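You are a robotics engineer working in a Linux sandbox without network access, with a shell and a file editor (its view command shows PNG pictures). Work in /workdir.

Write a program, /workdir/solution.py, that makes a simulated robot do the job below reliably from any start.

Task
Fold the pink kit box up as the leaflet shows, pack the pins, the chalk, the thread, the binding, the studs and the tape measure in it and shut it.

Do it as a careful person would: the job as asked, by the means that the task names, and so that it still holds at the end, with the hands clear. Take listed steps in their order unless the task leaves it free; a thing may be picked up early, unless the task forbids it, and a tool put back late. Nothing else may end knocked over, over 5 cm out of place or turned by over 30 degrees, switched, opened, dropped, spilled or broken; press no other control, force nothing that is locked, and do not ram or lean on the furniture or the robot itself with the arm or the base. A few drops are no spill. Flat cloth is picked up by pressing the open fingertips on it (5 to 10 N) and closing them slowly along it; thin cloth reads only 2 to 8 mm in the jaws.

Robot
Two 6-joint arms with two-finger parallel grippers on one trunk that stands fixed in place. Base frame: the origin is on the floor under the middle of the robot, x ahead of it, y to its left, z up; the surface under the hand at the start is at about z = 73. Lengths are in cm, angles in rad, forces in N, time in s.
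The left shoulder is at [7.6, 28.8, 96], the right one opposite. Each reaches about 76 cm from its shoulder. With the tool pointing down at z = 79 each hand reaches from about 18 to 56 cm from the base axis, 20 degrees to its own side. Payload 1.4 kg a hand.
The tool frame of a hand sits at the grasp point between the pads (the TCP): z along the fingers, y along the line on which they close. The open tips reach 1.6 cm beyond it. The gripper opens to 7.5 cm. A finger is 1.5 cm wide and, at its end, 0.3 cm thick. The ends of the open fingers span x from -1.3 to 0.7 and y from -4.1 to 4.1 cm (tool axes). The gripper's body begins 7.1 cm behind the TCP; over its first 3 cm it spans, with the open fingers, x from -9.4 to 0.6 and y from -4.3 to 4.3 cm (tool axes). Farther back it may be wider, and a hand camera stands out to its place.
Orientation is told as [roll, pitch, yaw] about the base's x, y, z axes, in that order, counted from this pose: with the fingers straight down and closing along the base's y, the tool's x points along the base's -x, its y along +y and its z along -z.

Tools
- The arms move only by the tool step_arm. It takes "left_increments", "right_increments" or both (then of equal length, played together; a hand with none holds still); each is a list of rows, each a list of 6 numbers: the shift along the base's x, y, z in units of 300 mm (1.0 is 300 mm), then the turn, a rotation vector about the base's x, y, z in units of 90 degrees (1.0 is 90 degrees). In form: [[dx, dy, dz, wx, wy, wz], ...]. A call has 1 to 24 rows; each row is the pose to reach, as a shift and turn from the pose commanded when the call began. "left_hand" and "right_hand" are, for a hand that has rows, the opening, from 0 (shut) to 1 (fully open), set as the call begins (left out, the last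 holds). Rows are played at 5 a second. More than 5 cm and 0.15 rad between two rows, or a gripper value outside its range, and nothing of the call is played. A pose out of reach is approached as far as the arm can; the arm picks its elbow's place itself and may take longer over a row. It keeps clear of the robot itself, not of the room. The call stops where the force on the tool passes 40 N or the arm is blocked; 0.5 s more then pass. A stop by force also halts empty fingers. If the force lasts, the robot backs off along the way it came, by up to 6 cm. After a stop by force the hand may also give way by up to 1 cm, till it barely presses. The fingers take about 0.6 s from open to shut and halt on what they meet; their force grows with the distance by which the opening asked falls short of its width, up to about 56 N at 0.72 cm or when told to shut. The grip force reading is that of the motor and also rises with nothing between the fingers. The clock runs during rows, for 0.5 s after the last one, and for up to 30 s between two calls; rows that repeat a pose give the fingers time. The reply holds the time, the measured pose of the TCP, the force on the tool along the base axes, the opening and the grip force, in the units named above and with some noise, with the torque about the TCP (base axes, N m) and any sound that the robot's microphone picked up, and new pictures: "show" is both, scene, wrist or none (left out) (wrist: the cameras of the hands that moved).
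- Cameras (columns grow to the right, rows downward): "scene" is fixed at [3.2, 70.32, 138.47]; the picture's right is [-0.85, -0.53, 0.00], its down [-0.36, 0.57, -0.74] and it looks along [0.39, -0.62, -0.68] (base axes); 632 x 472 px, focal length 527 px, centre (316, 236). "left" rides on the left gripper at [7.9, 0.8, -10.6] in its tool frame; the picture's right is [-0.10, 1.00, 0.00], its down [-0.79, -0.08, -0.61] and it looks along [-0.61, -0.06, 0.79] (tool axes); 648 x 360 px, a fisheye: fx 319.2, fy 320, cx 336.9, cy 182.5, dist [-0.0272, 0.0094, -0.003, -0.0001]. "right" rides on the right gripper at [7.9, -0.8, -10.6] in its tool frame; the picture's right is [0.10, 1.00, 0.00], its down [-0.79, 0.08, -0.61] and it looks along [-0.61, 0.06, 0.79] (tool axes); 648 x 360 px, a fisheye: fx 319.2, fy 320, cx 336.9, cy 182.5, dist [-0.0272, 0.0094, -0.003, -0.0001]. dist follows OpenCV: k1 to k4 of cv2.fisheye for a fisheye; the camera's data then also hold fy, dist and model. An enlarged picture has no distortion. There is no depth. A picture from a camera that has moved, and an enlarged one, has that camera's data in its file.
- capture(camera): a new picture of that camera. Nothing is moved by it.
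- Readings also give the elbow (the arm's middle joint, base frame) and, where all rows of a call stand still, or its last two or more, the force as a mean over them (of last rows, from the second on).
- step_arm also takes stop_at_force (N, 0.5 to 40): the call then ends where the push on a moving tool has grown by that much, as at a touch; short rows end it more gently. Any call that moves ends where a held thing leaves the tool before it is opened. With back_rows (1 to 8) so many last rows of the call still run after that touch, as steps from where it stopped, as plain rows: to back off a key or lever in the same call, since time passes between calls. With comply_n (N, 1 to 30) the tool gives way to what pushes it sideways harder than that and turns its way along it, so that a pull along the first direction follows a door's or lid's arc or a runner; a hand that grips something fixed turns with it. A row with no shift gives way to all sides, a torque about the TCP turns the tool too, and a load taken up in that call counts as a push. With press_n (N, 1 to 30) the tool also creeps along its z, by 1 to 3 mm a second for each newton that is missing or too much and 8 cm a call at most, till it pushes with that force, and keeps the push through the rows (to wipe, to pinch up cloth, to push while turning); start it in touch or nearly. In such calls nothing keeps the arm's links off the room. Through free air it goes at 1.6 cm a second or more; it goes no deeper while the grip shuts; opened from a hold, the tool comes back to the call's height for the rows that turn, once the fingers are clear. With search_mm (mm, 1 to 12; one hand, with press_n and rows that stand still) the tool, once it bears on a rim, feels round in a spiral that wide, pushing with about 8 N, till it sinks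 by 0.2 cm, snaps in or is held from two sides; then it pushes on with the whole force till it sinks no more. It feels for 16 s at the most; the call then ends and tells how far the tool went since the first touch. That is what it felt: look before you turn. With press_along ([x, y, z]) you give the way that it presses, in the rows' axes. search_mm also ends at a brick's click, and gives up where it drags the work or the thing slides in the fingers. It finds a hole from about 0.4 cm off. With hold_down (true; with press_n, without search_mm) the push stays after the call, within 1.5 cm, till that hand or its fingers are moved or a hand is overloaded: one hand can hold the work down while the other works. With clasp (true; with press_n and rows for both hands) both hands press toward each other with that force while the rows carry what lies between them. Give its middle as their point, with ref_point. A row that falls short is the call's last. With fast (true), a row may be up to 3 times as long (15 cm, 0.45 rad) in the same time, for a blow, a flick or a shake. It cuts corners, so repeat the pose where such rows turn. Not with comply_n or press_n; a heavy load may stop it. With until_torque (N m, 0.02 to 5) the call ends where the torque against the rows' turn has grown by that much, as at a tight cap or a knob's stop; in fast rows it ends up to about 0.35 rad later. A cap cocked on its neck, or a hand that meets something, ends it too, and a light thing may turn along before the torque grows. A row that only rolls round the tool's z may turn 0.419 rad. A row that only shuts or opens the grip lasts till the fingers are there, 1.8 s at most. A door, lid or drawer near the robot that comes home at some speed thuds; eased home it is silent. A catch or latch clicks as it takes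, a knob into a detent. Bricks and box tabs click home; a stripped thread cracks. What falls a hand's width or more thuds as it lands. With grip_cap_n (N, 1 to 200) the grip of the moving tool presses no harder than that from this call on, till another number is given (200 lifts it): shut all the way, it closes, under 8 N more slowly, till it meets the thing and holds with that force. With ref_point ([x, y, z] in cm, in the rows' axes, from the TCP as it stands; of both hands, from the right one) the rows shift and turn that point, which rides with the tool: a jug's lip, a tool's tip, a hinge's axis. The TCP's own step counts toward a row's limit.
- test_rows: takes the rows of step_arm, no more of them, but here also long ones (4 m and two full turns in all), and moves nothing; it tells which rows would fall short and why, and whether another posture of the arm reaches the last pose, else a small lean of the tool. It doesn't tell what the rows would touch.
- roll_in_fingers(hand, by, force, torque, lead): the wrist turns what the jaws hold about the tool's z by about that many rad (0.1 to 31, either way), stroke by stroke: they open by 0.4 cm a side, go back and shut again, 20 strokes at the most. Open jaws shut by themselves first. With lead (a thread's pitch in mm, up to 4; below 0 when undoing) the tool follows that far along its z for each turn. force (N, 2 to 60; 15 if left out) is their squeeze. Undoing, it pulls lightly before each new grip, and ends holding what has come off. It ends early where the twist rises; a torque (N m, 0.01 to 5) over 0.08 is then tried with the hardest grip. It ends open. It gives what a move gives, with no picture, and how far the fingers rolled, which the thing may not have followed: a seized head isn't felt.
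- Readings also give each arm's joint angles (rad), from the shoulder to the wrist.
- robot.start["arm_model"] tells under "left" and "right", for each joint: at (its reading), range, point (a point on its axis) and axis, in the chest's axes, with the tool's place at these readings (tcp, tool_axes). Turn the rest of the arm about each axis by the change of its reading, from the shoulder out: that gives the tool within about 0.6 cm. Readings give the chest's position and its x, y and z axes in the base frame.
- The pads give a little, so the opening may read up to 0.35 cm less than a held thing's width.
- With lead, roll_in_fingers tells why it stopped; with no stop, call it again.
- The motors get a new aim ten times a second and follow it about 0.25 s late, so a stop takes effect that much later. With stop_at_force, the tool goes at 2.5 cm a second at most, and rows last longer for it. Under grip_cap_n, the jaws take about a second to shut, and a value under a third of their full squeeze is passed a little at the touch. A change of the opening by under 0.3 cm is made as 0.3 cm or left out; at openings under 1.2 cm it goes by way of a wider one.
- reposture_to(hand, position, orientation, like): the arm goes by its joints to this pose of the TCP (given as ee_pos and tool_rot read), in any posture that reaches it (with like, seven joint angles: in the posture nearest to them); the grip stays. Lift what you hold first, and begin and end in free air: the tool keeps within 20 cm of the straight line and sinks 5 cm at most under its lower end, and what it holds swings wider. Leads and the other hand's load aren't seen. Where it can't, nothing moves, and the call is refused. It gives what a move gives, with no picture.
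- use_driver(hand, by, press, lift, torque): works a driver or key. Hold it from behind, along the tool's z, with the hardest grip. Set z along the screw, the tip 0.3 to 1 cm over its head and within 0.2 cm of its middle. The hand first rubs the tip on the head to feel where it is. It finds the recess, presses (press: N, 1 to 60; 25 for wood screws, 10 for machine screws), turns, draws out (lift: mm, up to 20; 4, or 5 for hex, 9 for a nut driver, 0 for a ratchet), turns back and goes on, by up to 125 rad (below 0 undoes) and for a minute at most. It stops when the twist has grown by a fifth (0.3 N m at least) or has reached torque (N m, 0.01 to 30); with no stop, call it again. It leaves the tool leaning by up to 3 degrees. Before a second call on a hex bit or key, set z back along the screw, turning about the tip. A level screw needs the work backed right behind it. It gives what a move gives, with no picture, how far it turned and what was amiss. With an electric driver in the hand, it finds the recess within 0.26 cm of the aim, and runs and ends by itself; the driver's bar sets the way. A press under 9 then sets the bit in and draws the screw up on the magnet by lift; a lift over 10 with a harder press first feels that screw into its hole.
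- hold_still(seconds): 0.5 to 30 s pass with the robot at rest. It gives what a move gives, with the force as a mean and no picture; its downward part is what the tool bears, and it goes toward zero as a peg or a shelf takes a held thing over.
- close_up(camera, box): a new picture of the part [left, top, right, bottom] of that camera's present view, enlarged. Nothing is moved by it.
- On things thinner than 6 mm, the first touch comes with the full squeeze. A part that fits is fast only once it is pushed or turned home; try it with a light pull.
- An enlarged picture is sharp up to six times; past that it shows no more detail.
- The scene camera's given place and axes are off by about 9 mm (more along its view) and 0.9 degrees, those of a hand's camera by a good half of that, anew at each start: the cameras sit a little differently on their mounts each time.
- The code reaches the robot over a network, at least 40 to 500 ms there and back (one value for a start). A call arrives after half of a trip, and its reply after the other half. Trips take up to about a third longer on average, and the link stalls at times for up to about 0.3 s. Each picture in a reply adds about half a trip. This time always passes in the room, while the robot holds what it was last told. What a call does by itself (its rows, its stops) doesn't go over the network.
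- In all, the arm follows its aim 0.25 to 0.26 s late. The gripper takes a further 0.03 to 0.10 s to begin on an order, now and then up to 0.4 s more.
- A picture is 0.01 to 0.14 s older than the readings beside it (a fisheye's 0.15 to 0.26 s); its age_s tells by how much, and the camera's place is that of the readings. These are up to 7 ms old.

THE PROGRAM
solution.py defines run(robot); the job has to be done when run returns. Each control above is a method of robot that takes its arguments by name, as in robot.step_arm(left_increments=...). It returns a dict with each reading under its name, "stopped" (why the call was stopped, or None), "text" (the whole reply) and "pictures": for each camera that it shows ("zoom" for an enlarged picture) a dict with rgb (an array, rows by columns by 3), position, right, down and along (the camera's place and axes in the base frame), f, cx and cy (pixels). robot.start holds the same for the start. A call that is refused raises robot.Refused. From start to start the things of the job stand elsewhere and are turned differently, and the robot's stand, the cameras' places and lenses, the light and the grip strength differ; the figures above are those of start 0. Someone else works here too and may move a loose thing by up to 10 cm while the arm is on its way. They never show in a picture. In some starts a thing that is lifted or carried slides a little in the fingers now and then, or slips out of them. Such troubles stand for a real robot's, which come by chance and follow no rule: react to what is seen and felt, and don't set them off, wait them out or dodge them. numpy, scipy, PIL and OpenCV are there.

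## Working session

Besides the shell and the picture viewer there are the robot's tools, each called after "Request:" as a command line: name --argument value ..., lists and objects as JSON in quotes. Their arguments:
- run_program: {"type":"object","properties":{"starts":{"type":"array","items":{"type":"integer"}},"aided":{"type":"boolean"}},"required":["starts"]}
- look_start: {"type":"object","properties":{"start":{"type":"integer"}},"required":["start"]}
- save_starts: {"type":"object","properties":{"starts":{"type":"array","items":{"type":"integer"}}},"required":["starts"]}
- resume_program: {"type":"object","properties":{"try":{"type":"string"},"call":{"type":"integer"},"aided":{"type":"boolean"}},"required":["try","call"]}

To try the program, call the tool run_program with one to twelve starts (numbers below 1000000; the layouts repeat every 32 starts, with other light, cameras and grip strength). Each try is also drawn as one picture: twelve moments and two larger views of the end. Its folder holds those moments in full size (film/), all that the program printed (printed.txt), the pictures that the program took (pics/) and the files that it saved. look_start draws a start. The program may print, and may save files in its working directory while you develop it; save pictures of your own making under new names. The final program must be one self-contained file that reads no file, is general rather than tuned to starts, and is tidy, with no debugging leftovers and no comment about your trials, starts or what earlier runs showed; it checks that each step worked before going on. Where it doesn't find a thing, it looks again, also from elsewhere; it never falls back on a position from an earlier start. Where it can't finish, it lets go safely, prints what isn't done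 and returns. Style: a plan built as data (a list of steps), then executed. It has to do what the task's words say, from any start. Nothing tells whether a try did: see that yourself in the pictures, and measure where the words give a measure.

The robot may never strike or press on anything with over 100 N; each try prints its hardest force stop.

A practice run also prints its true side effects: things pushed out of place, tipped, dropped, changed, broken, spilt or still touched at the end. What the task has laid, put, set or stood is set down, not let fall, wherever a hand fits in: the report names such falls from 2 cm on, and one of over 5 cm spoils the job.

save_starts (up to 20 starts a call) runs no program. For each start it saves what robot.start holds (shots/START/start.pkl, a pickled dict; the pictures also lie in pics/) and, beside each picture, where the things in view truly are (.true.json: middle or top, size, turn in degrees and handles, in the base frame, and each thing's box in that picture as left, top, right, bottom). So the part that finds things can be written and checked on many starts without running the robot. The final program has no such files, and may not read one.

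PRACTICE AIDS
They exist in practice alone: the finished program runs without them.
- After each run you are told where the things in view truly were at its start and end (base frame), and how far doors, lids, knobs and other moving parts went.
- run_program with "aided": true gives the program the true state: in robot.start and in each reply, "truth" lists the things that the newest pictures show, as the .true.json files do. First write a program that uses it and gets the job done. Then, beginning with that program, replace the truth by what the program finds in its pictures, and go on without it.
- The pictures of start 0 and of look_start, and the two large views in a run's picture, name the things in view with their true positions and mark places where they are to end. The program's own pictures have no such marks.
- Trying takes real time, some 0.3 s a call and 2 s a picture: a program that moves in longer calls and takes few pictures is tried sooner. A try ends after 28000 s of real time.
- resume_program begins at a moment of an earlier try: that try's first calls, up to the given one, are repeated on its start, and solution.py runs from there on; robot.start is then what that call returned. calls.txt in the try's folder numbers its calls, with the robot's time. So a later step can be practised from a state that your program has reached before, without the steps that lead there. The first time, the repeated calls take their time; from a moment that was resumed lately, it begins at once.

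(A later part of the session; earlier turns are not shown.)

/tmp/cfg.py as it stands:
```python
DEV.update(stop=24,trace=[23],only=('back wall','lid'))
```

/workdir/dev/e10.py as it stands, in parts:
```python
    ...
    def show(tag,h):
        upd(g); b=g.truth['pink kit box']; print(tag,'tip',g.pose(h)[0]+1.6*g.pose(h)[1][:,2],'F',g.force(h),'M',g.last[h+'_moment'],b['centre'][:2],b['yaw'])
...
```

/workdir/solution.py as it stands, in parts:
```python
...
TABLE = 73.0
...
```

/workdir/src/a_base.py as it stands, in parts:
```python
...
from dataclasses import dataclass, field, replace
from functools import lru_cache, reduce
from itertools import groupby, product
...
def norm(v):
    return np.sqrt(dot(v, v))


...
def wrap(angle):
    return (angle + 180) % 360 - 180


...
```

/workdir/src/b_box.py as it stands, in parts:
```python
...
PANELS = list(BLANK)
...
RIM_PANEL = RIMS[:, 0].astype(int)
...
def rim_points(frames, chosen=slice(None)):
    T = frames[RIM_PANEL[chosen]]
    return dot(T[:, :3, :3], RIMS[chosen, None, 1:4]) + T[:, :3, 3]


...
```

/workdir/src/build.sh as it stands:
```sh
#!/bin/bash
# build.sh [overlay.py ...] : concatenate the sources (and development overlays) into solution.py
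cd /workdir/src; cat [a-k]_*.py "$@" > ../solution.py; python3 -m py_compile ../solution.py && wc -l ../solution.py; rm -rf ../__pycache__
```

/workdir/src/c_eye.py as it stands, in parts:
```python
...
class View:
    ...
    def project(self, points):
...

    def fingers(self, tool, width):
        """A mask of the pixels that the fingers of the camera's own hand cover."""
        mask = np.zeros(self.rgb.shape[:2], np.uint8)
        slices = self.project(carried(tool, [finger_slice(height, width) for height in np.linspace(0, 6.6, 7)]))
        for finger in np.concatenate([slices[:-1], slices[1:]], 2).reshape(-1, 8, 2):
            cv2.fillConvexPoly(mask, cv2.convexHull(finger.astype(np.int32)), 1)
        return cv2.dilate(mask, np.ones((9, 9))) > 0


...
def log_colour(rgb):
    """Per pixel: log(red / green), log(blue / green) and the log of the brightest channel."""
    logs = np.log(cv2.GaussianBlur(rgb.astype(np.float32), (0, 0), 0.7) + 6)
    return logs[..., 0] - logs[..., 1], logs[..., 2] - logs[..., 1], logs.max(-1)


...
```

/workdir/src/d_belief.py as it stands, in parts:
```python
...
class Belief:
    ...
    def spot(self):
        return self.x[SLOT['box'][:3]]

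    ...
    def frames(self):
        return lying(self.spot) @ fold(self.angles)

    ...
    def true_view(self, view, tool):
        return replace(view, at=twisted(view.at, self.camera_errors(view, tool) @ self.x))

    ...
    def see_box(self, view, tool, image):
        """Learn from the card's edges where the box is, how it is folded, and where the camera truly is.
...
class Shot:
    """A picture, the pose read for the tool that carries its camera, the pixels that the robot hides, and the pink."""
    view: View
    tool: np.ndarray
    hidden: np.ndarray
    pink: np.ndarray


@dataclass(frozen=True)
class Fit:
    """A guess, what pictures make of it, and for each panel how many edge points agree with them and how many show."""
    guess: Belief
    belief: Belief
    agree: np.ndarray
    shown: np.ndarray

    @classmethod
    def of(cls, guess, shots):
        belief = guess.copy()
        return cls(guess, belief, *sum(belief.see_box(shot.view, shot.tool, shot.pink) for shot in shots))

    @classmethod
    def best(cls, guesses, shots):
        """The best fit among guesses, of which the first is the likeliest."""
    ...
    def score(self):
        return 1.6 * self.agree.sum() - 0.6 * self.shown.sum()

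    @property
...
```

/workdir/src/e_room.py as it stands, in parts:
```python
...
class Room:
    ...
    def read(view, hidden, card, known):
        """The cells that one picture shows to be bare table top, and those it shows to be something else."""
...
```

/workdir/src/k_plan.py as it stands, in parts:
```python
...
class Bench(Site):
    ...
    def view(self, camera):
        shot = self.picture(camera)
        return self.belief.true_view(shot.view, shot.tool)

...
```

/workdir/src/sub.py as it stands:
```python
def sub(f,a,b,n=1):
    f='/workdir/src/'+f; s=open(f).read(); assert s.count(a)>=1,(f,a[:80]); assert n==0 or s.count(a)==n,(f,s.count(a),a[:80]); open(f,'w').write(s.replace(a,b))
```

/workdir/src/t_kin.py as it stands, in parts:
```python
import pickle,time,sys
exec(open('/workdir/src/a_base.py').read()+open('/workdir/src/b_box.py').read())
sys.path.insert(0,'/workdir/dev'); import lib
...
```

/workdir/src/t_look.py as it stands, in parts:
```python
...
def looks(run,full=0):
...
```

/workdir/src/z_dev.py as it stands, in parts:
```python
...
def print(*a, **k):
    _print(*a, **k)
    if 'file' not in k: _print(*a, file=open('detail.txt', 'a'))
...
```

```bash
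cd /workdir/src; cat h_steps.py e_room.py
```

```text
# ---------------------------------------------------------------- folding the tray

def sections(crease, pitches):
    """The sections at which a flap may be worked, each with its drawback."""
    for pitch, share, facing in product(pitches, (0, 0.34, -0.34), (1, -1)):
        if share >= 0 or not pitch:
            yield Section.across(crease, facing, pitch, share * BLANK[crease].breadth), abs(pitch) / 100 + abs(share) / 6


def flat_points(*places):
    return [(x, y, CARD) for x, y in places]


@dataclass(frozen=True)
class Prise:
    """Lift a flap off the table: one fingertip presses inside its crease, the other pushes its edge, and the hand rolls."""
    crease: str
    inside: float
    roll: float = 42
    tries = 5
    PRESS = 20

    def __str__(self):
        return f'lifting the {self.crease}'

    @property
    def outcome(self):
        return {self.crease: 22}

    def done(self, rig):
        return rise(rig.belief.angles, self.crease) >= LIFTED

    def span(self, angle, roll=0):
        """The opening that reaches from the inner fingertip to the edge of the flap."""
        return self.inside * polar(roll)[0] + polar(angle - roll) @ (BLANK[self.crease].length, CARD / 2)

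    def rolled(self, section, rest, roll, press):
        angle = roll + np.degrees(np.arcsin(polar(rest)[1] + self.inside * polar(roll)[1] / BLANK[self.crease].length))
        return section.tip((-self.inside, CARD), -roll, -self.span(angle, roll) / 2, (-0.15 * press, -press))

    def leaving(self, section):
        return section.tip((-self.inside - 1, 2), -self.roll, -3.4)

    @staticmethod
    def viewing(section):
        return section.tip((0, 6), -25)

    def ways(self, rig, angles):
        ways = []
        for section, drawback in sections(self.crease, (0,)):
            aims = [self.rolled(section, 0, roll, self.PRESS) for roll in (0, self.roll)]
            if body_gap(stacked(aims), angles, 6.4).min() > 0.3:
                ways.append(Way(section, [aims[0].backed(7), *aims, self.leaving(section), self.viewing(section)], drawback=drawback))
        return ways

    def perform(self, rig, way):
        section, rest = way.choice, max(0, rise(rig.belief.angles, self.crease))
        span = self.span(rest)
        width = min(JAWS, span + 1.3)
        landing = span - self.inside + 0.8 - width

        def level(u, v, width, press=0, pull=0):
            return section.tip((u, v), 2.5, -width / 2, (-pull, -press), -0.1 * width * (pull > 0))

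        rig.approach('left', level(landing, 7, width), width, way)
        rig.follow('left', [level(landing, 1.4, width)], pace=2, free=True)
        rig.follow('left', [level(landing, CARD, width), level(landing, CARD, width, 8)], pace=0.5)
        rig.follow('left', [level(-self.inside, CARD, span, 8)], width=span - 0.05, cap=20, rest=2)
        rig.follow('left', [level(-self.inside, CARD, span, self.PRESS, 3)], pace=0.8, rest=0)
        rig.grip('left', span - 2.5, cap=8)
        rig.follow('left', [self.rolled(section, rest, roll, self.PRESS) for roll in np.linspace(0, self.roll, 8)])
        rig.follow('left', [section.tip((-self.inside, CARD), -self.roll, -3.4, (0, -12))], width=6.8)
        rig.follow('left', [section.tip((-self.inside, CARD), -self.roll, -3.4), self.leaving(section), self.viewing(section)], pace=2, rest=2)
        own = rig.belief.angles[self.crease]
        rig.belief.expect({self.crease: own + 12}, 8)
        rig.look('left', doubts=[{self.crease: own}, {self.crease: own + 26}])


@dataclass(frozen=True)
class Fold:
    """Take a lifted flap by its faces, and hold it overbent so that it springs back to the wanted angle."""
    crease: str
    to: float
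    enough: float
    tries = 3
    KEPT = 0.58

    def __str__(self):
        return f'folding the {self.crease}'

    @property
    def outcome(self):
        return {self.crease: self.KEPT * self.to}

    def done(self, rig):
        return rig.belief.angles[self.crease] >= self.enough

    def ways(self, rig, angles):
        ways = []
        for section, drawback in sections(self.crease, PITCHES):
            grasp = Grasp(section, BLANK[self.crease].length, angles[self.crease])
            turning = [grasp.at(angle, 5) for angle in (90, (90 + self.to) / 2, self.to)]
            low = body_gap(stacked(turning), angles, CARD, BLANK).min()
            skip = [name for name in PANELS if rides_on(name, self.crease)] + [BLANK[self.crease].parent]
            if low > -0.1 and body_gap(stacked(grasp.aims() + turning), angles, CARD, skip).min() > 0.1:
                ways.append(Way(grasp, grasp.aims() + turning, drawback=drawback))
        return ways

    def perform(self, rig, way):
        rig.approach('left', way.choice.above(), 3.3, way)
        grasp = replace(way.choice, rest=rig.belief.angles[self.crease])
        rest = self.outcome[self.crease]
        grasp.take(rig)
        grasp.swing(rig, 90 - grasp.tilt, self.to)
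        rig.wait(22)
        grasp.swing(rig, self.to, rest + 3)
        grasp.let_go(rig, rest + 3, rest)
        rig.belief.expect(self.outcome)
        rig.belief.expect({name: -7 for name in CREASES if BLANK[name].parent == self.crease}, 3)
        rig.belief.loosen(0.4, 1.5, 0)
        rig.look('left', 'scene', doubts=[{self.crease: grasp.rest}])


@dataclass(frozen=True)
class Ear:
    """Take an ear from above and swing it in about its upright crease, while the other hand holds the box down."""
    crease: str
    hold: tuple
    press: float
    tries = 6
    ENOUGH = 78

    def __str__(self):
        return f'turning in the {self.crease}'

    @property
    def outcome(self):
        return {self.crease: 88}

    def done(self, rig):
        return rig.belief.angles[self.crease] >= self.ENOUGH

    def at(self, angles, angle, facing):
        """With the camera toward the ear's free end (facing 1), the fingers' slope needs more room from the crease."""
        panel = BLANK[self.crease]
        up, out = X * np.sign(panel.hinge[0]), np.array((*panel.outward, 0))
        radius = panel.length - (1.3 if facing > 0 else 1.6)
        place = up * (HALF_LENGTH + 2.44 + TIP) + out * (abs(panel.hinge[1]) + radius)
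        return Aim(pose(place, axes_of(-up, facing * out))).within(fold({**angles, self.crease: angle})[PANELS.index(self.crease)])

    def ways(self, rig, angles):
        ways = []
        for facing, to, drawback in ((-1, 155, 0), (1, 148, 0.3)):
            aims = [self.at(angles, angle, facing) for angle in np.linspace(angles[self.crease], to, 4)]
            ways.append(Way((facing, to), [aims[0].backed(5), *aims, aims[2].backed(6)], drawback=drawback, hold=flat_points(*self.hold)))
        return ways

    def perform(self, rig, way):
        facing, to = way.choice
        rig.hold_down(way, self.press)
        rig.approach('left', way.left[0], 3, way)
        rig.rehearse(way)
        angles, rest = rig.belief.angles, 0.58 * to

        def swing(start, end):
            rig.follow('left', [self.at(angles, angle, facing) for angle in np.linspace(start, end, int(abs(end - start) / 6) + 2)])

        start = self.at(angles, angles[self.crease], facing)
        rig.follow('left', [start.backed(3)], pace=1.5, free=True)
        rig.follow('left', [start], pace=1)
        rig.grip('left', 0, cap=25, rest=5)
        if not 0.05 < rig.width('left') < 0.7:
            raise Trouble('the ear is not between the jaws')
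        swing(angles[self.crease], to)
        rig.wait(15)
        swing(to, rest)
        rig.grip('left', 2.3)
        rig.follow('left', [self.at(angles, rest, facing).backed(6)], pace=2, rest=2)
        rig.lift_holder(way)
        rig.belief.expect({self.crease: rest}, 8)
        rig.look('left', 'right', doubts=[{self.crease: angles[self.crease]}, {self.crease: rest - 25}])


FLOOR_POINTS = flat_points((0, 2), (4, 2), (-4, 2), (0, 4.5), (4, 4.5), (-4, 4.5))


def rolled_in(angles):
    return angles['wall top'] + angles['inner wall'] > 88


@dataclass(frozen=True)
class RaiseFront:
    """Take the lifted inner wall and draw the front wall upright by it."""
    tries = 3
    outcome = {'front wall': 49, 'inner wall': 23}

    def __str__(self):
        return 'raising the front wall'

    def done(self, rig):
        return rig.belief.angles['front wall'] >= 42 or rolled_in(rig.belief.angles)

    @staticmethod
    def at(grasp, wall, end, force):
        """The front wall and the gripped inner wall at these angles to the table."""
        tip = (-WALL - TOP, CARD / 2) + WALL * polar(wall) + TOP * polar((wall + end) / 2) + grasp.radius * polar(end)
        return grasp.section.tip(tip, 90 - end, force=force * polar(wall + 90))

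    def ways(self, rig, angles):
        ways = []
        for section, drawback in sections('inner wall', PITCHES[:5]):
            grasp = Grasp(section, INNER, rise(angles, 'inner wall'))
            aims = grasp.aims() + [self.at(grasp, 45, 75, 5), self.at(grasp, 90, 100, 5)]
            if body_gap(stacked(aims), angles, CARD, ['inner wall']).min() > 0.4:
                ways.append(Way(grasp, aims, drawback=drawback, hold=FLOOR_POINTS))
        return ways

    def perform(self, rig, way):
        rig.hold_down(way, 18)
        rig.approach('left', way.choice.above(), 3.3, way)
        rig.rehearse(way)
        grasp = replace(way.choice, rest=rise(rig.belief.angles, 'inner wall'))
        grasp.take(rig)
        rising = zip(np.linspace(0, 90, 12), np.linspace(90 - grasp.tilt, 100, 12), [0, 3] + [5] * 10)
        rig.follow('left', [self.at(grasp, *stage) for stage in rising])
        rig.wait(10)
        rig.follow('left', [self.at(grasp, *stage) for stage in np.linspace((90, 100, 5), (52, 72, 0), 6)])
        rig.grip('left', 3)
        rig.follow('left', [self.at(grasp, 52, 72, 0).backed(6)], pace=2, rest=2)
        rig.lift_holder(way)
        before = {crease: rig.belief.angles[crease] for crease in self.outcome}
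        rig.belief.expect(self.outcome, 8)
        rig.look('left', 'right', doubts=[before])


@dataclass(frozen=True)
class RollOver:
    """Push the front wall up, roll the inner wall over it between the jaws, and press with the palm till its tabs click."""
    tries = 4
    outcome = {'front wall': 90, 'wall top': 80, 'inner wall': 100, 'left side': 89, 'right side': 89}
    # The inner fingertip's u and v, the opening, the tilt, and the force along u and v.
    STROKE = ((7.5, 13, 3.9, 0, 0, 0), (7.5, 7.2, 3.9, 0, 0, 0), (4.5, 7.4, 3.9, 0, 0, 0), (2, 8, 3.9, 0, -2, 0), (0, 8, 3.9, 0, -3, 0),
              (-1.2, 7.6, 3.9, 0, -4, -2), (-2.1, 6.5, 3.9, 0, -2, -5), (-2.3, 5, 3.9, 0, 0, -6), (-2.3, 3.8, 3.4, 0, 0, -6))
    # The same for an inner wall that has been rolled in before: the outer finger brings the front wall up.
    GATHER = ((-2.7, 12, 7.2, 0, 0, 0), (-2.7, 6.5, 7.2, 0, 0, 0), (-2.7, 3.1, 7.2, 0, 0, 0), (-4.5, 3.8, 7.2, 5, 0, 0),
              (-4.6, 4.9, 6, 11, -2, 0), (-5.7, 5.5, 6, 15, -3, 0), (-3.8, 5, 4, 15, 0, 0), (-2.6, 3.9, 2.8, 0, 0, -4))
    SQUEEZE = (-1.9, 3, 2.7, 0, 0, -6), (-1.3, 2.2, 1.9, 0, 0, -6), (-0.8, 2, 1, 0, 0, -3)
    # The palm's force, and the cap on the jaws'.
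    PRESSES = (22, 8), (31, 5), (35, 5), (35, 2), (37, 9), (37, 4), (40, 5), (37, 2), (44, 5)

    def __str__(self):
        return 'locking the inner wall'

    def done(self, rig):
        angles = rig.belief.angles
        return angles['front wall'] > 80 and rise(angles, 'inner wall') > 255

    @staticmethod
    def stroke(section, u, v, width, tilt, *force):
        return section.tip((u, v), tilt, -width / 2, force)

    @staticmethod
    def palm(section, v, pitch, press=0):
        aim = replace(section, pitch=pitch).tip((-TOP / 2, v), 0, force=(0, -press))
        return replace(aim, point=np.array([-9.4, 0, -6.6]))

    def ways(self, rig, angles):
        stages = (self.GATHER if rolled_in(angles) else self.STROKE) + self.SQUEEZE
        return [Way((section, stages), [self.stroke(section, *stages[k]) for k in (0, 1, 5, -1)] + [self.palm(section, 1.5, 24, 35)],
                    hold=FLOOR_POINTS) for section in (Section.across('front wall', facing, 0, 5) for facing in (1, -1))]

    def perform(self, rig, way):
        (section, stages), clicks = way.choice, rig.clicks
        rig.hold_down(way, 18)
        rig.approach('left', way.left[0], stages[0][2], way)
        rig.rehearse(way)
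        rig.follow('left', [way.left[1]], pace=2, free=True)
        for width, run in groupby(stages[2:], lambda stage: stage[2]):
            rig.follow('left', [self.stroke(section, *stage) for stage in run], pace=0.9 if width > 3.5 else 0.4, width=width, cap=200, rest=2)
        rig.grip('left', 0, rest=5)
        rig.grip('left', 1.3)
        rig.follow('left', [self.palm(section, 2.6, 0), self.palm(section, 2.6, 24)])
        rig.grip('left', 0, cap=12, rest=5)
        for press, cap in self.PRESSES:
            if rig.clicks < clicks + 2:
                with suppress(Halted):
                    rig.follow('left', [self.palm(section, 1.5, 24, press)], pace=0.5, width=0, cap=cap, rest=18)
        rig.follow('left', [self.palm(section, 2.5, 24)], pace=2)
        rig.grip('left', 3 if rig.clicks > clicks else JAWS)
        rig.follow('left', [self.palm(section, 9, 24), self.palm(section, 10, 0)], pace=2, rest=2)
        rig.lift_holder(way)
        sprung = [{'front wall': wall, 'wall top': 39, 'inner wall': 73} for wall in (53, 35, 70)]
        rig.belief.expect(self.outcome, 4)
        rig.look('left', 'right', 'scene', doubts=[] if rig.clicks >= clicks + 2 else sprung)

# ---------------------------------------------------------------- the table and what is on it

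@dataclass(frozen=True)
class Thing:
    """Something to pack: its size, its colour as log_colour gives it, and its place in the box."""
    size: tuple
    round: bool
    colour: tuple
    slot: tuple


THINGS = {
    'pins': Thing((5.4, 3.6, 1.8), False, (-0.35, 0.53), (-6.1, -3.2)),
    'chalk': Thing((5.0, 4.0, 1.7), False, (0.28, -1.25), (5.85, 3.7)),
    'thread': Thing((5.6, 3.8, 1.9), False, (-0.5, -0.53), (5.95, -3.2)),
    'binding': Thing((5.4, 3.4, 1.8), False, (0.48, 0.55), (-6.2, 3.7)),
    'studs': Thing((4.5, 4.5, 1.8), True, (-0.65, -0.02), (-0.1, -3.2)),
    'tape measure': Thing((4.8, 4.8, 1.8), True, (1.15, -0.12), (-0.3, 3.7))}
GREY = np.array([0.08, -0.06])
BOARD = 0.9

CELL, CORNER = 0.5, np.array([-10.0, -70.0])
PLANE = np.stack(np.meshgrid(CORNER[0] + CELL * np.arange(220), CORNER[1] + CELL * np.arange(320), TABLE, indexing='ij'), -1)[:, :, 0]


def painted(polygons):
    """A map of the table's cells that lie in any of these convex polygons."""
    mask = np.zeros(PLANE.shape[:2], np.uint8)
    for polygon in polygons:
        cells = ((np.asarray(polygon)[:, :2] - CORNER) / CELL)[:, ::-1]
        cv2.fillConvexPoly(mask, cv2.convexHull(np.round(16 * cells).astype(np.int32)), 1, shift=4)
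    return mask > 0


def signed_distance(mask):
    return CELL * (ndimage.distance_transform_edt(~mask) - ndimage.distance_transform_edt(mask))


def grown(mask, by):
    """The mask widened by so many cm, or narrowed if that is negative."""
    return signed_distance(mask) <= by if mask.any() else mask


def lookup(chart, points):
    cells = np.moveaxis((points[..., :2] - CORNER) / CELL, -1, 0)
    return ndimage.map_coordinates(chart, cells, order=1, mode='nearest')


def outlines(frames):
    return [carried(T, [(*corner, 0) for corner in BLANK[name].outline]) for T, name in zip(frames, PANELS)]


def likely_spots(view, image, angles, near, count=4):
    """The spots at which the box, folded like this, best matches the pink in a picture."""
    evidence = np.nan_to_num(sample(image, view.project(PLANE)) - 0.5).astype(np.float32)
    middle = np.array(PLANE.shape[:2]) // 2
    matches = []
    for yaw in range(-180, 180, 4):
        shapes = [view.origin + (p - view.origin) * (view.origin[2] - TABLE) / (view.origin[2] - p[:, 2:])
                  for p in outlines(lying((*near, yaw)) @ fold(angles))]
        shadow = painted([p[:, :2] - near + PLANE[tuple(middle)][:2] for p in shapes]).astype(np.uint8)
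        kernel = (shadow - 0.5 * (cv2.dilate(shadow, np.ones((9, 9))) - shadow)).astype(np.float32)
        scores = cv2.filter2D(evidence, -1, kernel, borderType=cv2.BORDER_CONSTANT)
        matches.append((scores.max(), *PLANE[np.unravel_index(scores.argmax(), scores.shape)][:2], yaw))
    spots = []
    for _, *spot in sorted(matches, reverse=True):
        if all(abs(wrap(spot[2] - other[2])) > 20 for other in spots):
            spots.append(np.array(spot))
    return spots[:count]


def thing_corners(thing, spot, foot):
    rim = polar(np.arange(0, 360, 15)) if thing.round else np.array([(1, 1), (1, -1), (-1, -1), (-1, 1)])
    return carried(lying(spot), [(*xy, foot + z) for xy in rim * thing.size[:2] / 2 for z in (0, thing.size[2])])


def find_thing(view, thing, foot_at):
    """Fit a thing to each patch of its colour; a list of (miss in cm, spot, height of its foot)."""
    *colours, bright = log_colour(view.rgb)
    colours, hue = np.stack(colours, -1) - GREY, thing.colour - GREY
    strength, aside = colours @ hue / (hue @ hue), abs(colours @ (unit(hue)[::-1] * (1, -1)))
    shaded_pink = (colours[..., 0] > 0.3) & (abs(colours[..., 1]) < 0.2) & ((colours[..., 0] < 0.75) | (bright < 4.2))
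    mask = ndimage.binary_opening((strength > 0.62) & (aside < 0.17) & ~shaded_pink, np.ones((2, 2)))
    mask = ndimage.binary_dilation(mask, iterations=12, mask=(strength > 0.48) & (aside < 0.24) & ~shaded_pink)
    labels, count = ndimage.label(ndimage.binary_dilation(mask, iterations=3))
    ways, grid, fits = polar(np.arange(0, 360, 10)), PLANE[::2, ::2].reshape(-1, 3) + 2 * UP, []
    grid_pixels = view.project(grid)
    for label in 1 + np.argsort(-np.bincount(labels[mask], minlength=count + 1)[1:])[:3]:
        pixels = np.argwhere(mask & (labels == label))[:, ::-1]
        if len(pixels) < 25 or not view.shows(pixels).all():
            continue
        extents = (pixels @ ways.T).max(0) + 0.5
        place = grid[norm(grid_pixels - (pixels.min(0) + pixels.max(0)) / 2).argmin()]
        if norm(place[:2]) > 80 or unit(view.origin - place)[2] < 0.35:
            continue
        foot, scale = foot_at(place), norm(place - view.origin) / view.focal[0]

        def misses(spot):
            """The patch should reach as far as the whole thing, but its sides may be too dark to show their colour."""
            reach = view.project(thing_corners(thing, spot, foot)) @ ways.T - extents
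            top, whole = reach[1::2].max(0), reach.max(0)
            return scale * (0.85 * (np.maximum(top, 0) + np.minimum(whole, 0)) + 0.15 * whole)

        fit = min((least_squares(misses, (*place[:2], yaw), loss='cauchy', f_scale=0.12, x_scale=(1, 1, 20), max_nfev=20)
                   for yaw in ((0,) if thing.round else (0, 45, 90, 135))), key=lambda fit: fit.cost)
        if norm(fit.x[:2] - place[:2]) < 4:
            fits.append((abs(fit.fun).mean(), fit.x, foot))
    return sorted(fits, key=lambda fit: fit[0])


class Room:
    """Maps of the table top, of the board on it, and of everything taller."""

    def __init__(self, sights, frames, places):
        card = painted(outlines(frames))
        wood, other = np.zeros((2, *card.shape), bool)
        for view, hidden in sights:
            bare, cluttered = self.read(view, hidden, card, wood)
            wood, other = wood | bare, other | cluttered
        tray = painted([places] if len(places) else [])
        self.board = grown(grown(~wood & ~grown(card, 0.5) & grown(tray, 8), -2), 2) | grown(tray, 3)
        table = painted([PLANE[wood | self.board | painted(outlines(frames)[:1])]])
        before = np.logical_or.accumulate(table[::-1])[::-1] & ~np.logical_or.accumulate(grown(table, -3))
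        tall = grown(grown((other | ~table) & ~wood & ~card & ~before & ~grown(self.board, 1), -1.5), 1.5)
        self.to_edge = -signed_distance(table)
        self.to_board = signed_distance(self.board)
        self.to_tall = signed_distance(tall)

    @staticmethod
    def read(view, hidden, card, known):
        """The cells that one picture shows to be bare table top, and those it shows to be something else."""
        pixels = view.project(PLANE)
        red, blue, bright = (sample(np.where(hidden, np.nan, layer), pixels) for layer in log_colour(view.rgb))
        seen = (unit(view.origin - PLANE)[..., 2] > 0.4) & (bright > 4.6)
        around = (grown(card, 6) | known) & ~grown(card, 1)
        wooden = seen & around & (red > 0.1) & (red < 0.4) & (blue < -0.18)
        if wooden.sum() < 100:
            return np.zeros_like(card), np.zeros_like(card)
        alike = (abs(red - np.median(red[wooden])) < 0.07) & (abs(blue - np.median(blue[wooden])) < 0.085)
        labels, count = ndimage.label(grown(seen & alike & (np.hypot(*np.gradient(bright)) < 0.12), -1.5))
        areas, beside, old = (np.bincount(labels[mask], minlength=count + 1) for mask in (labels > 0, around, known))
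        table = (areas > 0) & ((areas > 2000) & (beside > 50) | (old > areas / 2))
        return grown(table[labels], 2), (bright > 4.6) & ~alike

    def gap(self, middles, radii):
        """The gap between balls and the surroundings, counting the board as high as what is on it."""
        over_board = np.maximum(lookup(self.to_board, middles), middles[..., 2] - TABLE - 2.8)
        return (np.minimum(lookup(self.to_tall, middles), over_board) - radii).min(-1)
```

```bash
cd /workdir; ls runs | tail -12; ls runs/071*/ | grep -v png | head -30; cat src/dev.sh; cat src/t_state.py; cat det; cat src/t_look.py
```

```text
063_start28
064_start13
064_start28
065_start28
066_start28
067_start28
068_start28
069_start28
070_start28
071_start28
072_start28
073_start28
calls.txt
detail.txt
film
free.txt
looks.pkl
pics
printed.txt
solution.py
state_18_1455.5.pkl
state_18_1483.0.pkl
state_19_1519.5.pkl
state_20_1549.3.pkl
state_21_1579.3.pkl
state_22_1606.5.pkl
state_23_1632.0.pkl
state_23_1662.2.pkl
state_24_1758.6.pkl
#!/bin/bash
# dev.sh "python lines" [RUN STATEPREFIX] : build with the overlay; with RUN, resume from a saved state (prints the call number)
cd /workdir/src; echo "$1" > /tmp/cfg.py
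if [ -n "$2" ]; then python3 - "$2" "$3" >> /tmp/cfg.py <<'PY'
import sys,glob,pickle,base64,zlib,re,numpy as np
d=glob.glob('/workdir/runs/'+sys.argv[1]+'*')[0]; f=sorted(glob.glob(d+'/state_'+sys.argv[2]+'*'))[0]; s=pickle.load(open(f,'rb'))
s['room']={k:v.astype('f4') for k,v in s['room'].items()}
L=[l.split() for l in open(d+'/calls.txt') if 'hold_still' in l]; l=min(L,key=lambda l:abs(float(l[1])-s['time']))
print(d.split('/')[-1],f.split('/')[-1],'call',l,file=sys.stderr)
print("DEV['resume']=pickle.loads(zlib.decompress(base64.b64decode(%r)))"%base64.b64encode(zlib.compress(pickle.dumps(s))))
PY
fi
./build.sh z_dev.py /tmp/cfg.py
# load(run, prefix) -> offline rig at a saved state
import pickle,time,sys,glob
exec(''.join(open(f).read() for f in sorted(glob.glob('/workdir/src/[a-k]_*.py'))))
np.set_printoptions(precision=2,suppress=True,linewidth=200)
def load(run,pre,k=0):
    r=glob.glob(f'/workdir/runs/{run}*')[0]; d=pickle.load(open(sorted(glob.glob(r+f'/state_{pre}*'))[k],'rb')); s=int(r.split('start')[1])%32
    class R: start=pickle.load(open(f'/workdir/shots/{s}/start.pkl','rb'))
    rig=Bench(R); rig.belief=Belief(*d['belief']); rig.room=Room.__new__(Room); rig.room.__dict__.update(d['room']); rig.things,rig.packed=d['things'],d['packed']
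    return rig,make_plan(d['first'],OTHER[d['first']])
def explain(rig,way,frame=None):
    frame=rig.frame if frame is None else frame
    for h in HANDS:
        for a in getattr(way,h):
            a=a.within(frame); e=rig.belief.x[SLOT[h]]; q=joints(h,a.pose)-e[:6]; c=a.command(h)-e[:6]; rm=lambda q:np.minimum(q-LIMITS[0],LIMITS[1]-q)
            print(h,a.pose[:3,3].round(0),'room',rm(q).min().round(2),'j',rm(q).argmin()+1,'cmd',rm(c).min().round(2),'j',rm(c).argmin()+1,'trunk',trunk_gap(h,a.pose).round(1),'room',rig.room.gap(balls(h,a.pose),BALLS[:,3]).round(1),'lean',norm(chain(h,c+e[:6])[0][:3,3]-a.pose[:3,3]).round(1))
    if len(way.hold): print('stance',rig.find_stance(way,rig.belief.angles,frame)[0])
#!/bin/bash
# det [n-back | RUN] [grep -v pattern]
d=$( [ ${#1} -eq 3 ] && ls -d /workdir/runs/$1* || ls -d /workdir/runs/*|tail -${1:-1}|head -1); echo $d; sed -e 's/  */ /g' -e 's/\[ /[/g' $d/detail.txt | grep -v -E "${2:-NOTHING}" | cut -c1-170
# t_look.py RUN time[c] ... : draw the believed edges (after the look) on the logged pictures
import pickle,sys,glob
exec(''.join(open(f).read() for f in sorted(glob.glob('/workdir/src/[a-k]_*.py'))))
np.set_printoptions(precision=1,suppress=True,linewidth=200)
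def looks(run,full=0):
    f=open(glob.glob(f'/workdir/runs/{run}*')[0]+'/looks.pkl','rb'); L=[]
    while True:
        try: t,b,s,d,a,T,S=pickle.load(f)
        except EOFError: return L
        sh=[]
        for v,tl,h in s:
            v=View(**dict(v,rgb=cv2.imdecode(v['rgb'],1))); sh.append((v,tl,np.unpackbits(h)[:v.rgb.size//3].reshape(v.rgb.shape[:2])>0))
        L.append(dict(S=[Shot(v,tl,h,np.where(h,np.nan,pinkness(v.rgb))) for v,tl,h in sh] if full else 0,t=t,before=Belief(*b),shots=sh,doubts=d,after=Belief(*a),truth=T,seen=S))
def draw(b,shot,k=1.25):
    v,tl,h=shot; im=np.where(h,np.nan,pinkness(v.rgb)); c,p,px,n=card_edges(b.true_view(v,tl),b.frames()); off,found,inv=find_falls(im,px,n,np.full(len(px),3.))
    o=v.rgb.copy(); o[np.isnan(im)]=o[np.isnan(im)]//2+(0,0,60); o=cv2.resize(o,None,fx=k,fy=k)
    for q,f,i,d in zip(px,found,inv,off): cv2.circle(o,tuple(((q+.5)*k).astype(int).tolist()),1,(0,255,0) if f and i and abs(d)<2 else (255,0,0) if i else (0,128,255),-1)
    return o
if __name__=='__main__':
    L=looks(sys.argv[1]); ims=[]
    for a in sys.argv[2:]:
        l=min(L,key=lambda l:abs(l['t']-float(a.rstrip('slr'))))
        for s in l['shots']:
            if a[-1].isdigit() or s[0].camera[0]==a[-1]:
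                o=draw(l['after'],s); o=cv2.copyMakeBorder(o,0,max(0,450-len(o)),0,810-o.shape[1],0)[-450:] if s[0].camera!='scene' else cv2.copyMakeBorder(o[-450:],0,0,0,810-o.shape[1],0); cv2.putText(o,f"{l['t']:.0f}",(5,20),0,.7,(0,255,0),2); ims.append(o)
    ims+=[0*ims[0]]*(len(ims)%2); cv2.imwrite('/tmp/a.png',np.vstack([np.hstack(ims[i:i+2]) for i in range(0,len(ims),2)])[...,::-1])
```

```bash
cd /workdir/src; cat sub.py; python3 - <<'E'
exec(open('sub.py').read())
sub('a_base.py','from functools import lru_cache, reduce','from functools import cached_property, lru_cache, reduce')
sub('c_eye.py','''    def fingers(self, tool, width):''','''    def silhouette(self, frames):
        """A mask of the pixels that the card covers."""
        mask, pixels = np.zeros(self.rgb.shape[:2], np.uint8), self.project(rim_points(frames)).clip(-5000, 5000)
        for panel in range(len(PANELS)):
            cv2.fillPoly(mask, [pixels[RIM_PANEL == panel][::2].round().astype(np.int32)], 1)
        return mask > 0

    def fingers(self, tool, width):''')
sub('d_belief.py','''    hidden: np.ndarray
    pink: np.ndarray

''','''    hidden: np.ndarray
    pink: np.ndarray

    @cached_property
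    def patches(self):
        """The connected patches of pink, numbered, with the holes that things in the box make filled in."""
        return ndimage.label(ndimage.binary_fill_holes(~(self.pink < 0.5)) & np.isfinite(self.pink))[0]

    def overlap(self, belief):
        """The pixels that both the believed card and pink cover, and those that either does."""
        drawn = belief.true_view(self.view, self.tool).silhouette(belief.frames()) & np.isfinite(self.pink)
        touched = np.bincount(self.patches[drawn], minlength=self.patches.max() + 1) > 20
        touched[0] = False
        return (drawn & (self.patches > 0)).sum(), (drawn | touched[self.patches]).sum()

''')
E
cat > /tmp/t.py <<'E'
exec(open('/workdir/src/t_look.py').read().split("if __name__")[0])
import time
for run in sys.argv[1:]:
    o=[]
    for l in looks(run,1):
        t0=time.time(); ov=[s.overlap(l['after']) for s in l['S']]
        T=l['truth']['pink kit box']; e=l['after'].spot-[*T['centre'][:2],T['yaw']]; bad=norm(e[:2])>2 or abs(wrap(e[2]))>5
        o.append(('BAD' if bad else '')+'/'.join(f"{s.view.camera[0]}{100*a/max(b,1):.0f}" for s,(a,b) in zip(l['S'],ov)))
    print(run,' '.join(o),round(time.time()-t0,3))
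E
python3 /tmp/t.py 065 066 068 069 070 071 072 073
```

```text
def sub(f,a,b,n=1):
    f='/workdir/src/'+f; s=open(f).read(); assert s.count(a)>=1,(f,a[:80]); assert n==0 or s.count(a)==n,(f,s.count(a),a[:80]); open(f,'w').write(s.replace(a,b))
065 s90 r88 r93 r74 r98 l86 l86 l94 l99 l98 l84 l79 l81/s92 l82 l81/s92 l79 l81/s92 l83 l83/s91 l81 l95/s90 l81 l95/s90 l83 l95/s89 s87/l97/r96 l82 l94/s91 l99 l99/s88 l93 l92/s92 l98 l98 l98 l98 l97 l98/s99 l99 l97/s99 l99 l94 l99 l98 l92 l99 l99 l96 l97/s93 l99 l98/s76 s99/l0/r95 s99/l0/r92 s99/l0/r91 s99/l0/r85 0.024
066 s91 r93 r98 r87 r99 l87 l92 l94 l99 l99 l88 l99 l99 l98 l98 l99 l95/s96 l99 l99 l99 l99 l98 l98/s99 l99 l99/s99 l99 l98/s98 r98 l97 l92/r98 l97 l97/s98 r100 l96 l96/r99 l98 l97 l98 l97 l98 l97 r99 l99 l97/r99 l97 l97/s97 l97 l97/s91 l98 l97/s99 r99 l96 l93/r98/s51 r99 l96 l89/r99/s51 r99 l88 l87/r99/s50 s96/l0/r0 0.021
068 l98 l98/s98 r97 l93 l95/r98/s46 0.018
069 r99 l97 s98/l0/r20 r99 l98 l92/r99 r98 s98/l0/r0 r98 l97 l95/r99 l95 l86/s99 l97 l99 l97 l99 l98 l98/s99 l99 l97 l99 l97 l95 l95/s98 l86 l96/s98 l98 l99 l99 l99/s98 r98 r97 s98/l75/r82 s98/l0/r79 s98/l0/r75 s98/l0/r70 s98/l0/r61 s98/l0/r78 s98/l0/r75 0.021
070 r98 r98 s98/l0/r77 l97 l96/s80 s92/l0/r0 s93/l0/r0 s93/l0/r0 s94/l0/r0 s94/l0/r0 s95/l0/r0 s96/l0/r0 0.018
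071 l97 l96/s99 r94 r95 r98 r98 r90 r90 r81 r86 r89 r88 l95 l95/s99 r95 l98 l95/s72 r94/s48 0.013
072 r98 s89/l0/r0 0.019
073 BADl36 BADs97/l0/r0 BADl79 BADs99/l0/r0 BADl72 BADs97/l0/r0 BADl90 BADl78/s58 BADs84/l0/r27 BADs69/l0/r78 0.018
```

```bash
cd /workdir; ./det 073 | head -40; cd src; python3 t_look.py 073 $(grep ' see ' ../runs/073*/detail.txt | awk '{print $1}' | sed -n '1p;2p;3p;4p' | tr '\n' ' ' | sed 's/\([0-9]*\) \([0-9]*\) \([0-9]*\) \([0-9]*\)/\1 \2s \3 \4s/')
```

```text
/workdir/runs/073_start28
1760 slide ('right side', 0) [32.1 12.1 -359.5] [36.1 12.1 -347.5]
1777 see l 0.00 (32,12,0) e[10.5 16.4 45.5] bw=42/21 l=16/10 lf=57/96
While shutting the lid: the box is not to be made out
1788 see slr 0.67 (34,3,108) e[12.5 7.4 154.4] lf=57/58
1796 slide ('right side', 0) [34.2 3.3 108.4] [38.2 9.3 12.4]
1803 see l 0.24 !l0/19 !ls2/29 !lbe0/15 !lw0/23 (34,3,108) e[15.5 16.3 142.4] bw=40/7 l=17/8 lf=57/68
While shutting the lid: the box is not to be made out
1823 see slr 0.98 (28,-0,146) e[9.5 12.6 179.7] l=17/8 lf=57/58
1829 slide ('left side', 0) [28.2 -0.4 145.7] [36.2 9.6 13.7]
1840 see l 0.67 MENDED !bw3/14 !ls0/15 !rbe0/17 (28,-3,56) e[9. 10. 90.4] fw=86/90? bw=39/9 l=33/8 rs=57/90 rfe=81/90? rw=4/94
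While shutting the lid: the box has moved out of reach
1861 see slr 0.84 !bw3/11 (27,-3,56) e[8.7 10.2 90.4] l=33/8 rs=57/90 rw=4/94
1863 slide ('right side', 0) [27.4 -2.8 56.4] [37.4 9.2 14.4]
1870 see l 0.71 !bw6/20 !ls0/29 !lbe4/14 (27,-3,56) e[8.6 10.3 90.5] bw=39/9 l=34/8 ls=86/89? lbe=99/88 rs=56/90 rw=5/94
1892 see ls 0.00 (37,9,14) e[16.9 3. 89.4] bw=39/1 l=34/8 lbe=99/87 rs=56/90 rw=5/94
While shutting the lid: the box is not to be made out
1902 see slr 0.61 !rs0/20 (33,9,11) e[12.2 3.2 86.4] fw=102/90? bw=41/1 l=24/8 lbe=100/87 rs=56/90 rw=1/94
1910 see slr 0.57 !fw4/14 !ls6/26 !rs12/39 (36,10,11) e[15.5 4. 85.8] bw=43/1 l=21/8 ls=95/91 lbe=101/87 rs=66/90 rw=5/94
Not done: shutting the lid
cpu 78
```

View /tmp/a.png

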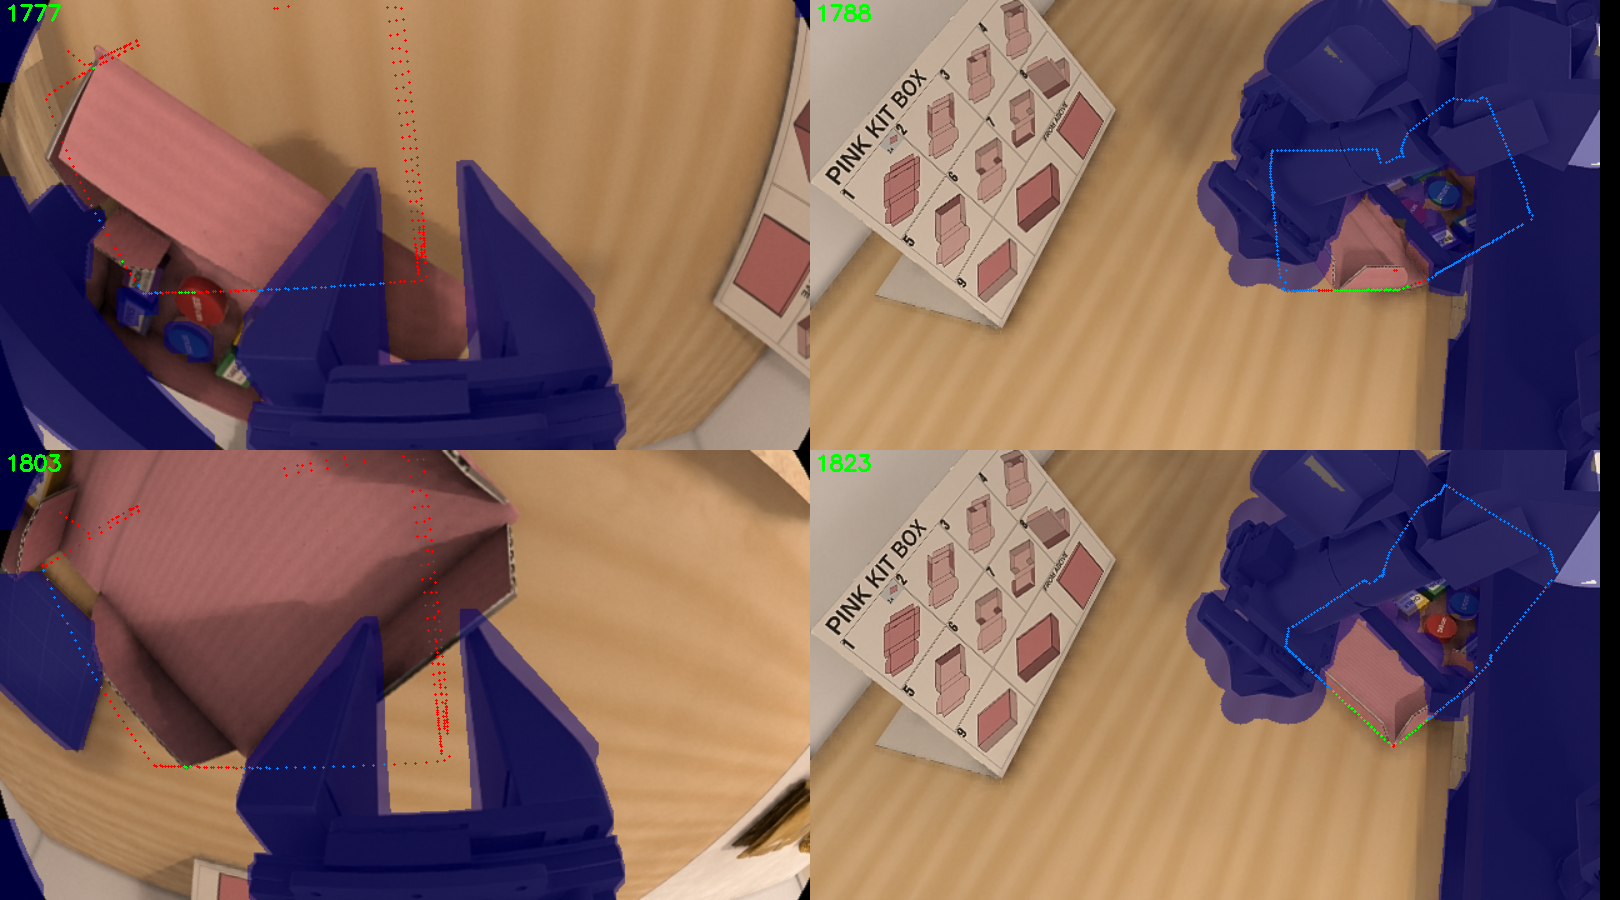

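```bash
cd /workdir/src; python3 - <<'E'
exec(open('sub.py').read())
sub('d_belief.py','''        """The connected patches of pink, numbered, with the holes that things in the box make filled in."""
        return ndimage.label(ndimage.binary_fill_holes(~(self.pink < 0.5)) & np.isfinite(self.pink))[0]

    def overlap(self, belief):
        """The pixels that both the believed card and pink cover, and those that either does."""
        drawn = belief.true_view(self.view, self.tool).silhouette(belief.frames()) & np.isfinite(self.pink)
        touched = np.bincount(self.patches[drawn], minlength=self.patches.max() + 1) > 20
        touched[0] = False
        return (drawn & (self.patches > 0)).sum(), (drawn | touched[self.patches]).sum()
''','''        """The connected patches of pink, numbered from 1."""
        return ndimage.label(self.pink > 0.5)[0]

    @cached_property
    def wood(self):
        red, blue, _ = log_colour(self.view.rgb)
        return (self.pink < 0.5) & (red > 0.05) & (blue < -0.15) & (blue > -0.7)

    def overlap(self, belief):
        """The area where the believed card is pink; and that where it is bare table, or the pink goes on beyond it."""
        true = belief.true_view(self.view, self.tool)
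        drawn = true.silhouette(belief.frames())
        touched = np.bincount(self.patches[drawn], minlength=self.patches.max() + 1) > 20
        pink = touched[self.patches] & (self.patches > 0)
        pixel = (norm(true.origin - (*belief.spot[:2], TABLE)) / true.focal[0]) ** 2
        return pixel * np.array([(drawn & pink).sum(), np.where(drawn, self.wood, pink).sum()])
''')
sub('d_belief.py','''    """A guess, what pictures make of it, and for each panel how many edge points agree with them and how many show."""
    guess: Belief
    belief: Belief
    agree: np.ndarray
    shown: np.ndarray
''','''    """A guess and what pictures make of it.

    For each panel: how many edge points agree with them and how many show; and the areas that do and do not match.
    """
    guess: Belief
    belief: Belief
    agree: np.ndarray
    shown: np.ndarray
    matched: float
    unmatched: float
''')
sub('d_belief.py','''        return cls(guess, belief, *sum(belief.see_box(shot.view, shot.tool, shot.pink) for shot in shots))''','''        edges = sum(belief.see_box(shot.view, shot.tool, shot.pink) for shot in shots)
        return cls(guess, belief, *edges, *sum(shot.overlap(belief) for shot in shots))''')
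sub('d_belief.py','''        return 1.6 * self.agree.sum() - 0.6 * self.shown.sum()
''','''        return 1.6 * self.agree.sum() - 0.6 * self.shown.sum() + 0.3 * (self.matched - self.unmatched)

    @property
    def cover(self):
        return self.matched / max(self.matched + self.unmatched, 30)
''')
E
cat > /tmp/t.py <<'E'
exec(open('/workdir/src/t_look.py').read().split("if __name__")[0])
for run in sys.argv[1:]:
    o=[]
    for l in looks(run,1):
        f=Fit.of(l['after'],l['S'])
        T=l['truth']['pink kit box']; e=l['after'].spot-[*T['centre'][:2],T['yaw']]; bad=norm(e[:2])>2 or abs(wrap(e[2]))>5
        if bad or f.cover<.9 or f.share<.7 or f.agree.sum()<50: o.append(('BAD' if bad else '')+f"{l['t']:.0f}{''.join(s.view.camera[0] for s in l['S'])}:{f.agree.sum():.0f},{f.share:.2f},{f.matched:.0f},{f.cover:.2f}")
    print(run,' '.join(o))
E
python3 /tmp/t.py 065 066 068 069 070 071 072 073
```

```text
065 28r:93,0.61,577,0.94 40r:109,0.84,513,0.86 220l:68,0.68,508,0.98
066 28r:77,0.68,544,0.98 842lrs:344,0.66,1111,0.96
068 
069 1006r:35,0.88,1248,0.98
070 
071 1508r:48,0.70,251,0.99 1630r:46,0.98,227,0.97 1645l:168,0.93,226,0.90
072 
073 BAD1777l:9,0.04,159,0.36 BAD1788slr:34,0.69,165,0.96 BAD1803l:3,0.01,322,0.79 BAD1823slr:51,0.98,216,0.97 BAD1840l:24,0.29,292,0.74 BAD1861slr:55,0.85,213,0.96 BAD1870l:29,0.49,349,0.89 BAD1892ls:85,0.24,842,0.82 BAD1902slr:103,0.59,332,0.72 BAD1910slr:115,0.57,368,0.78
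```

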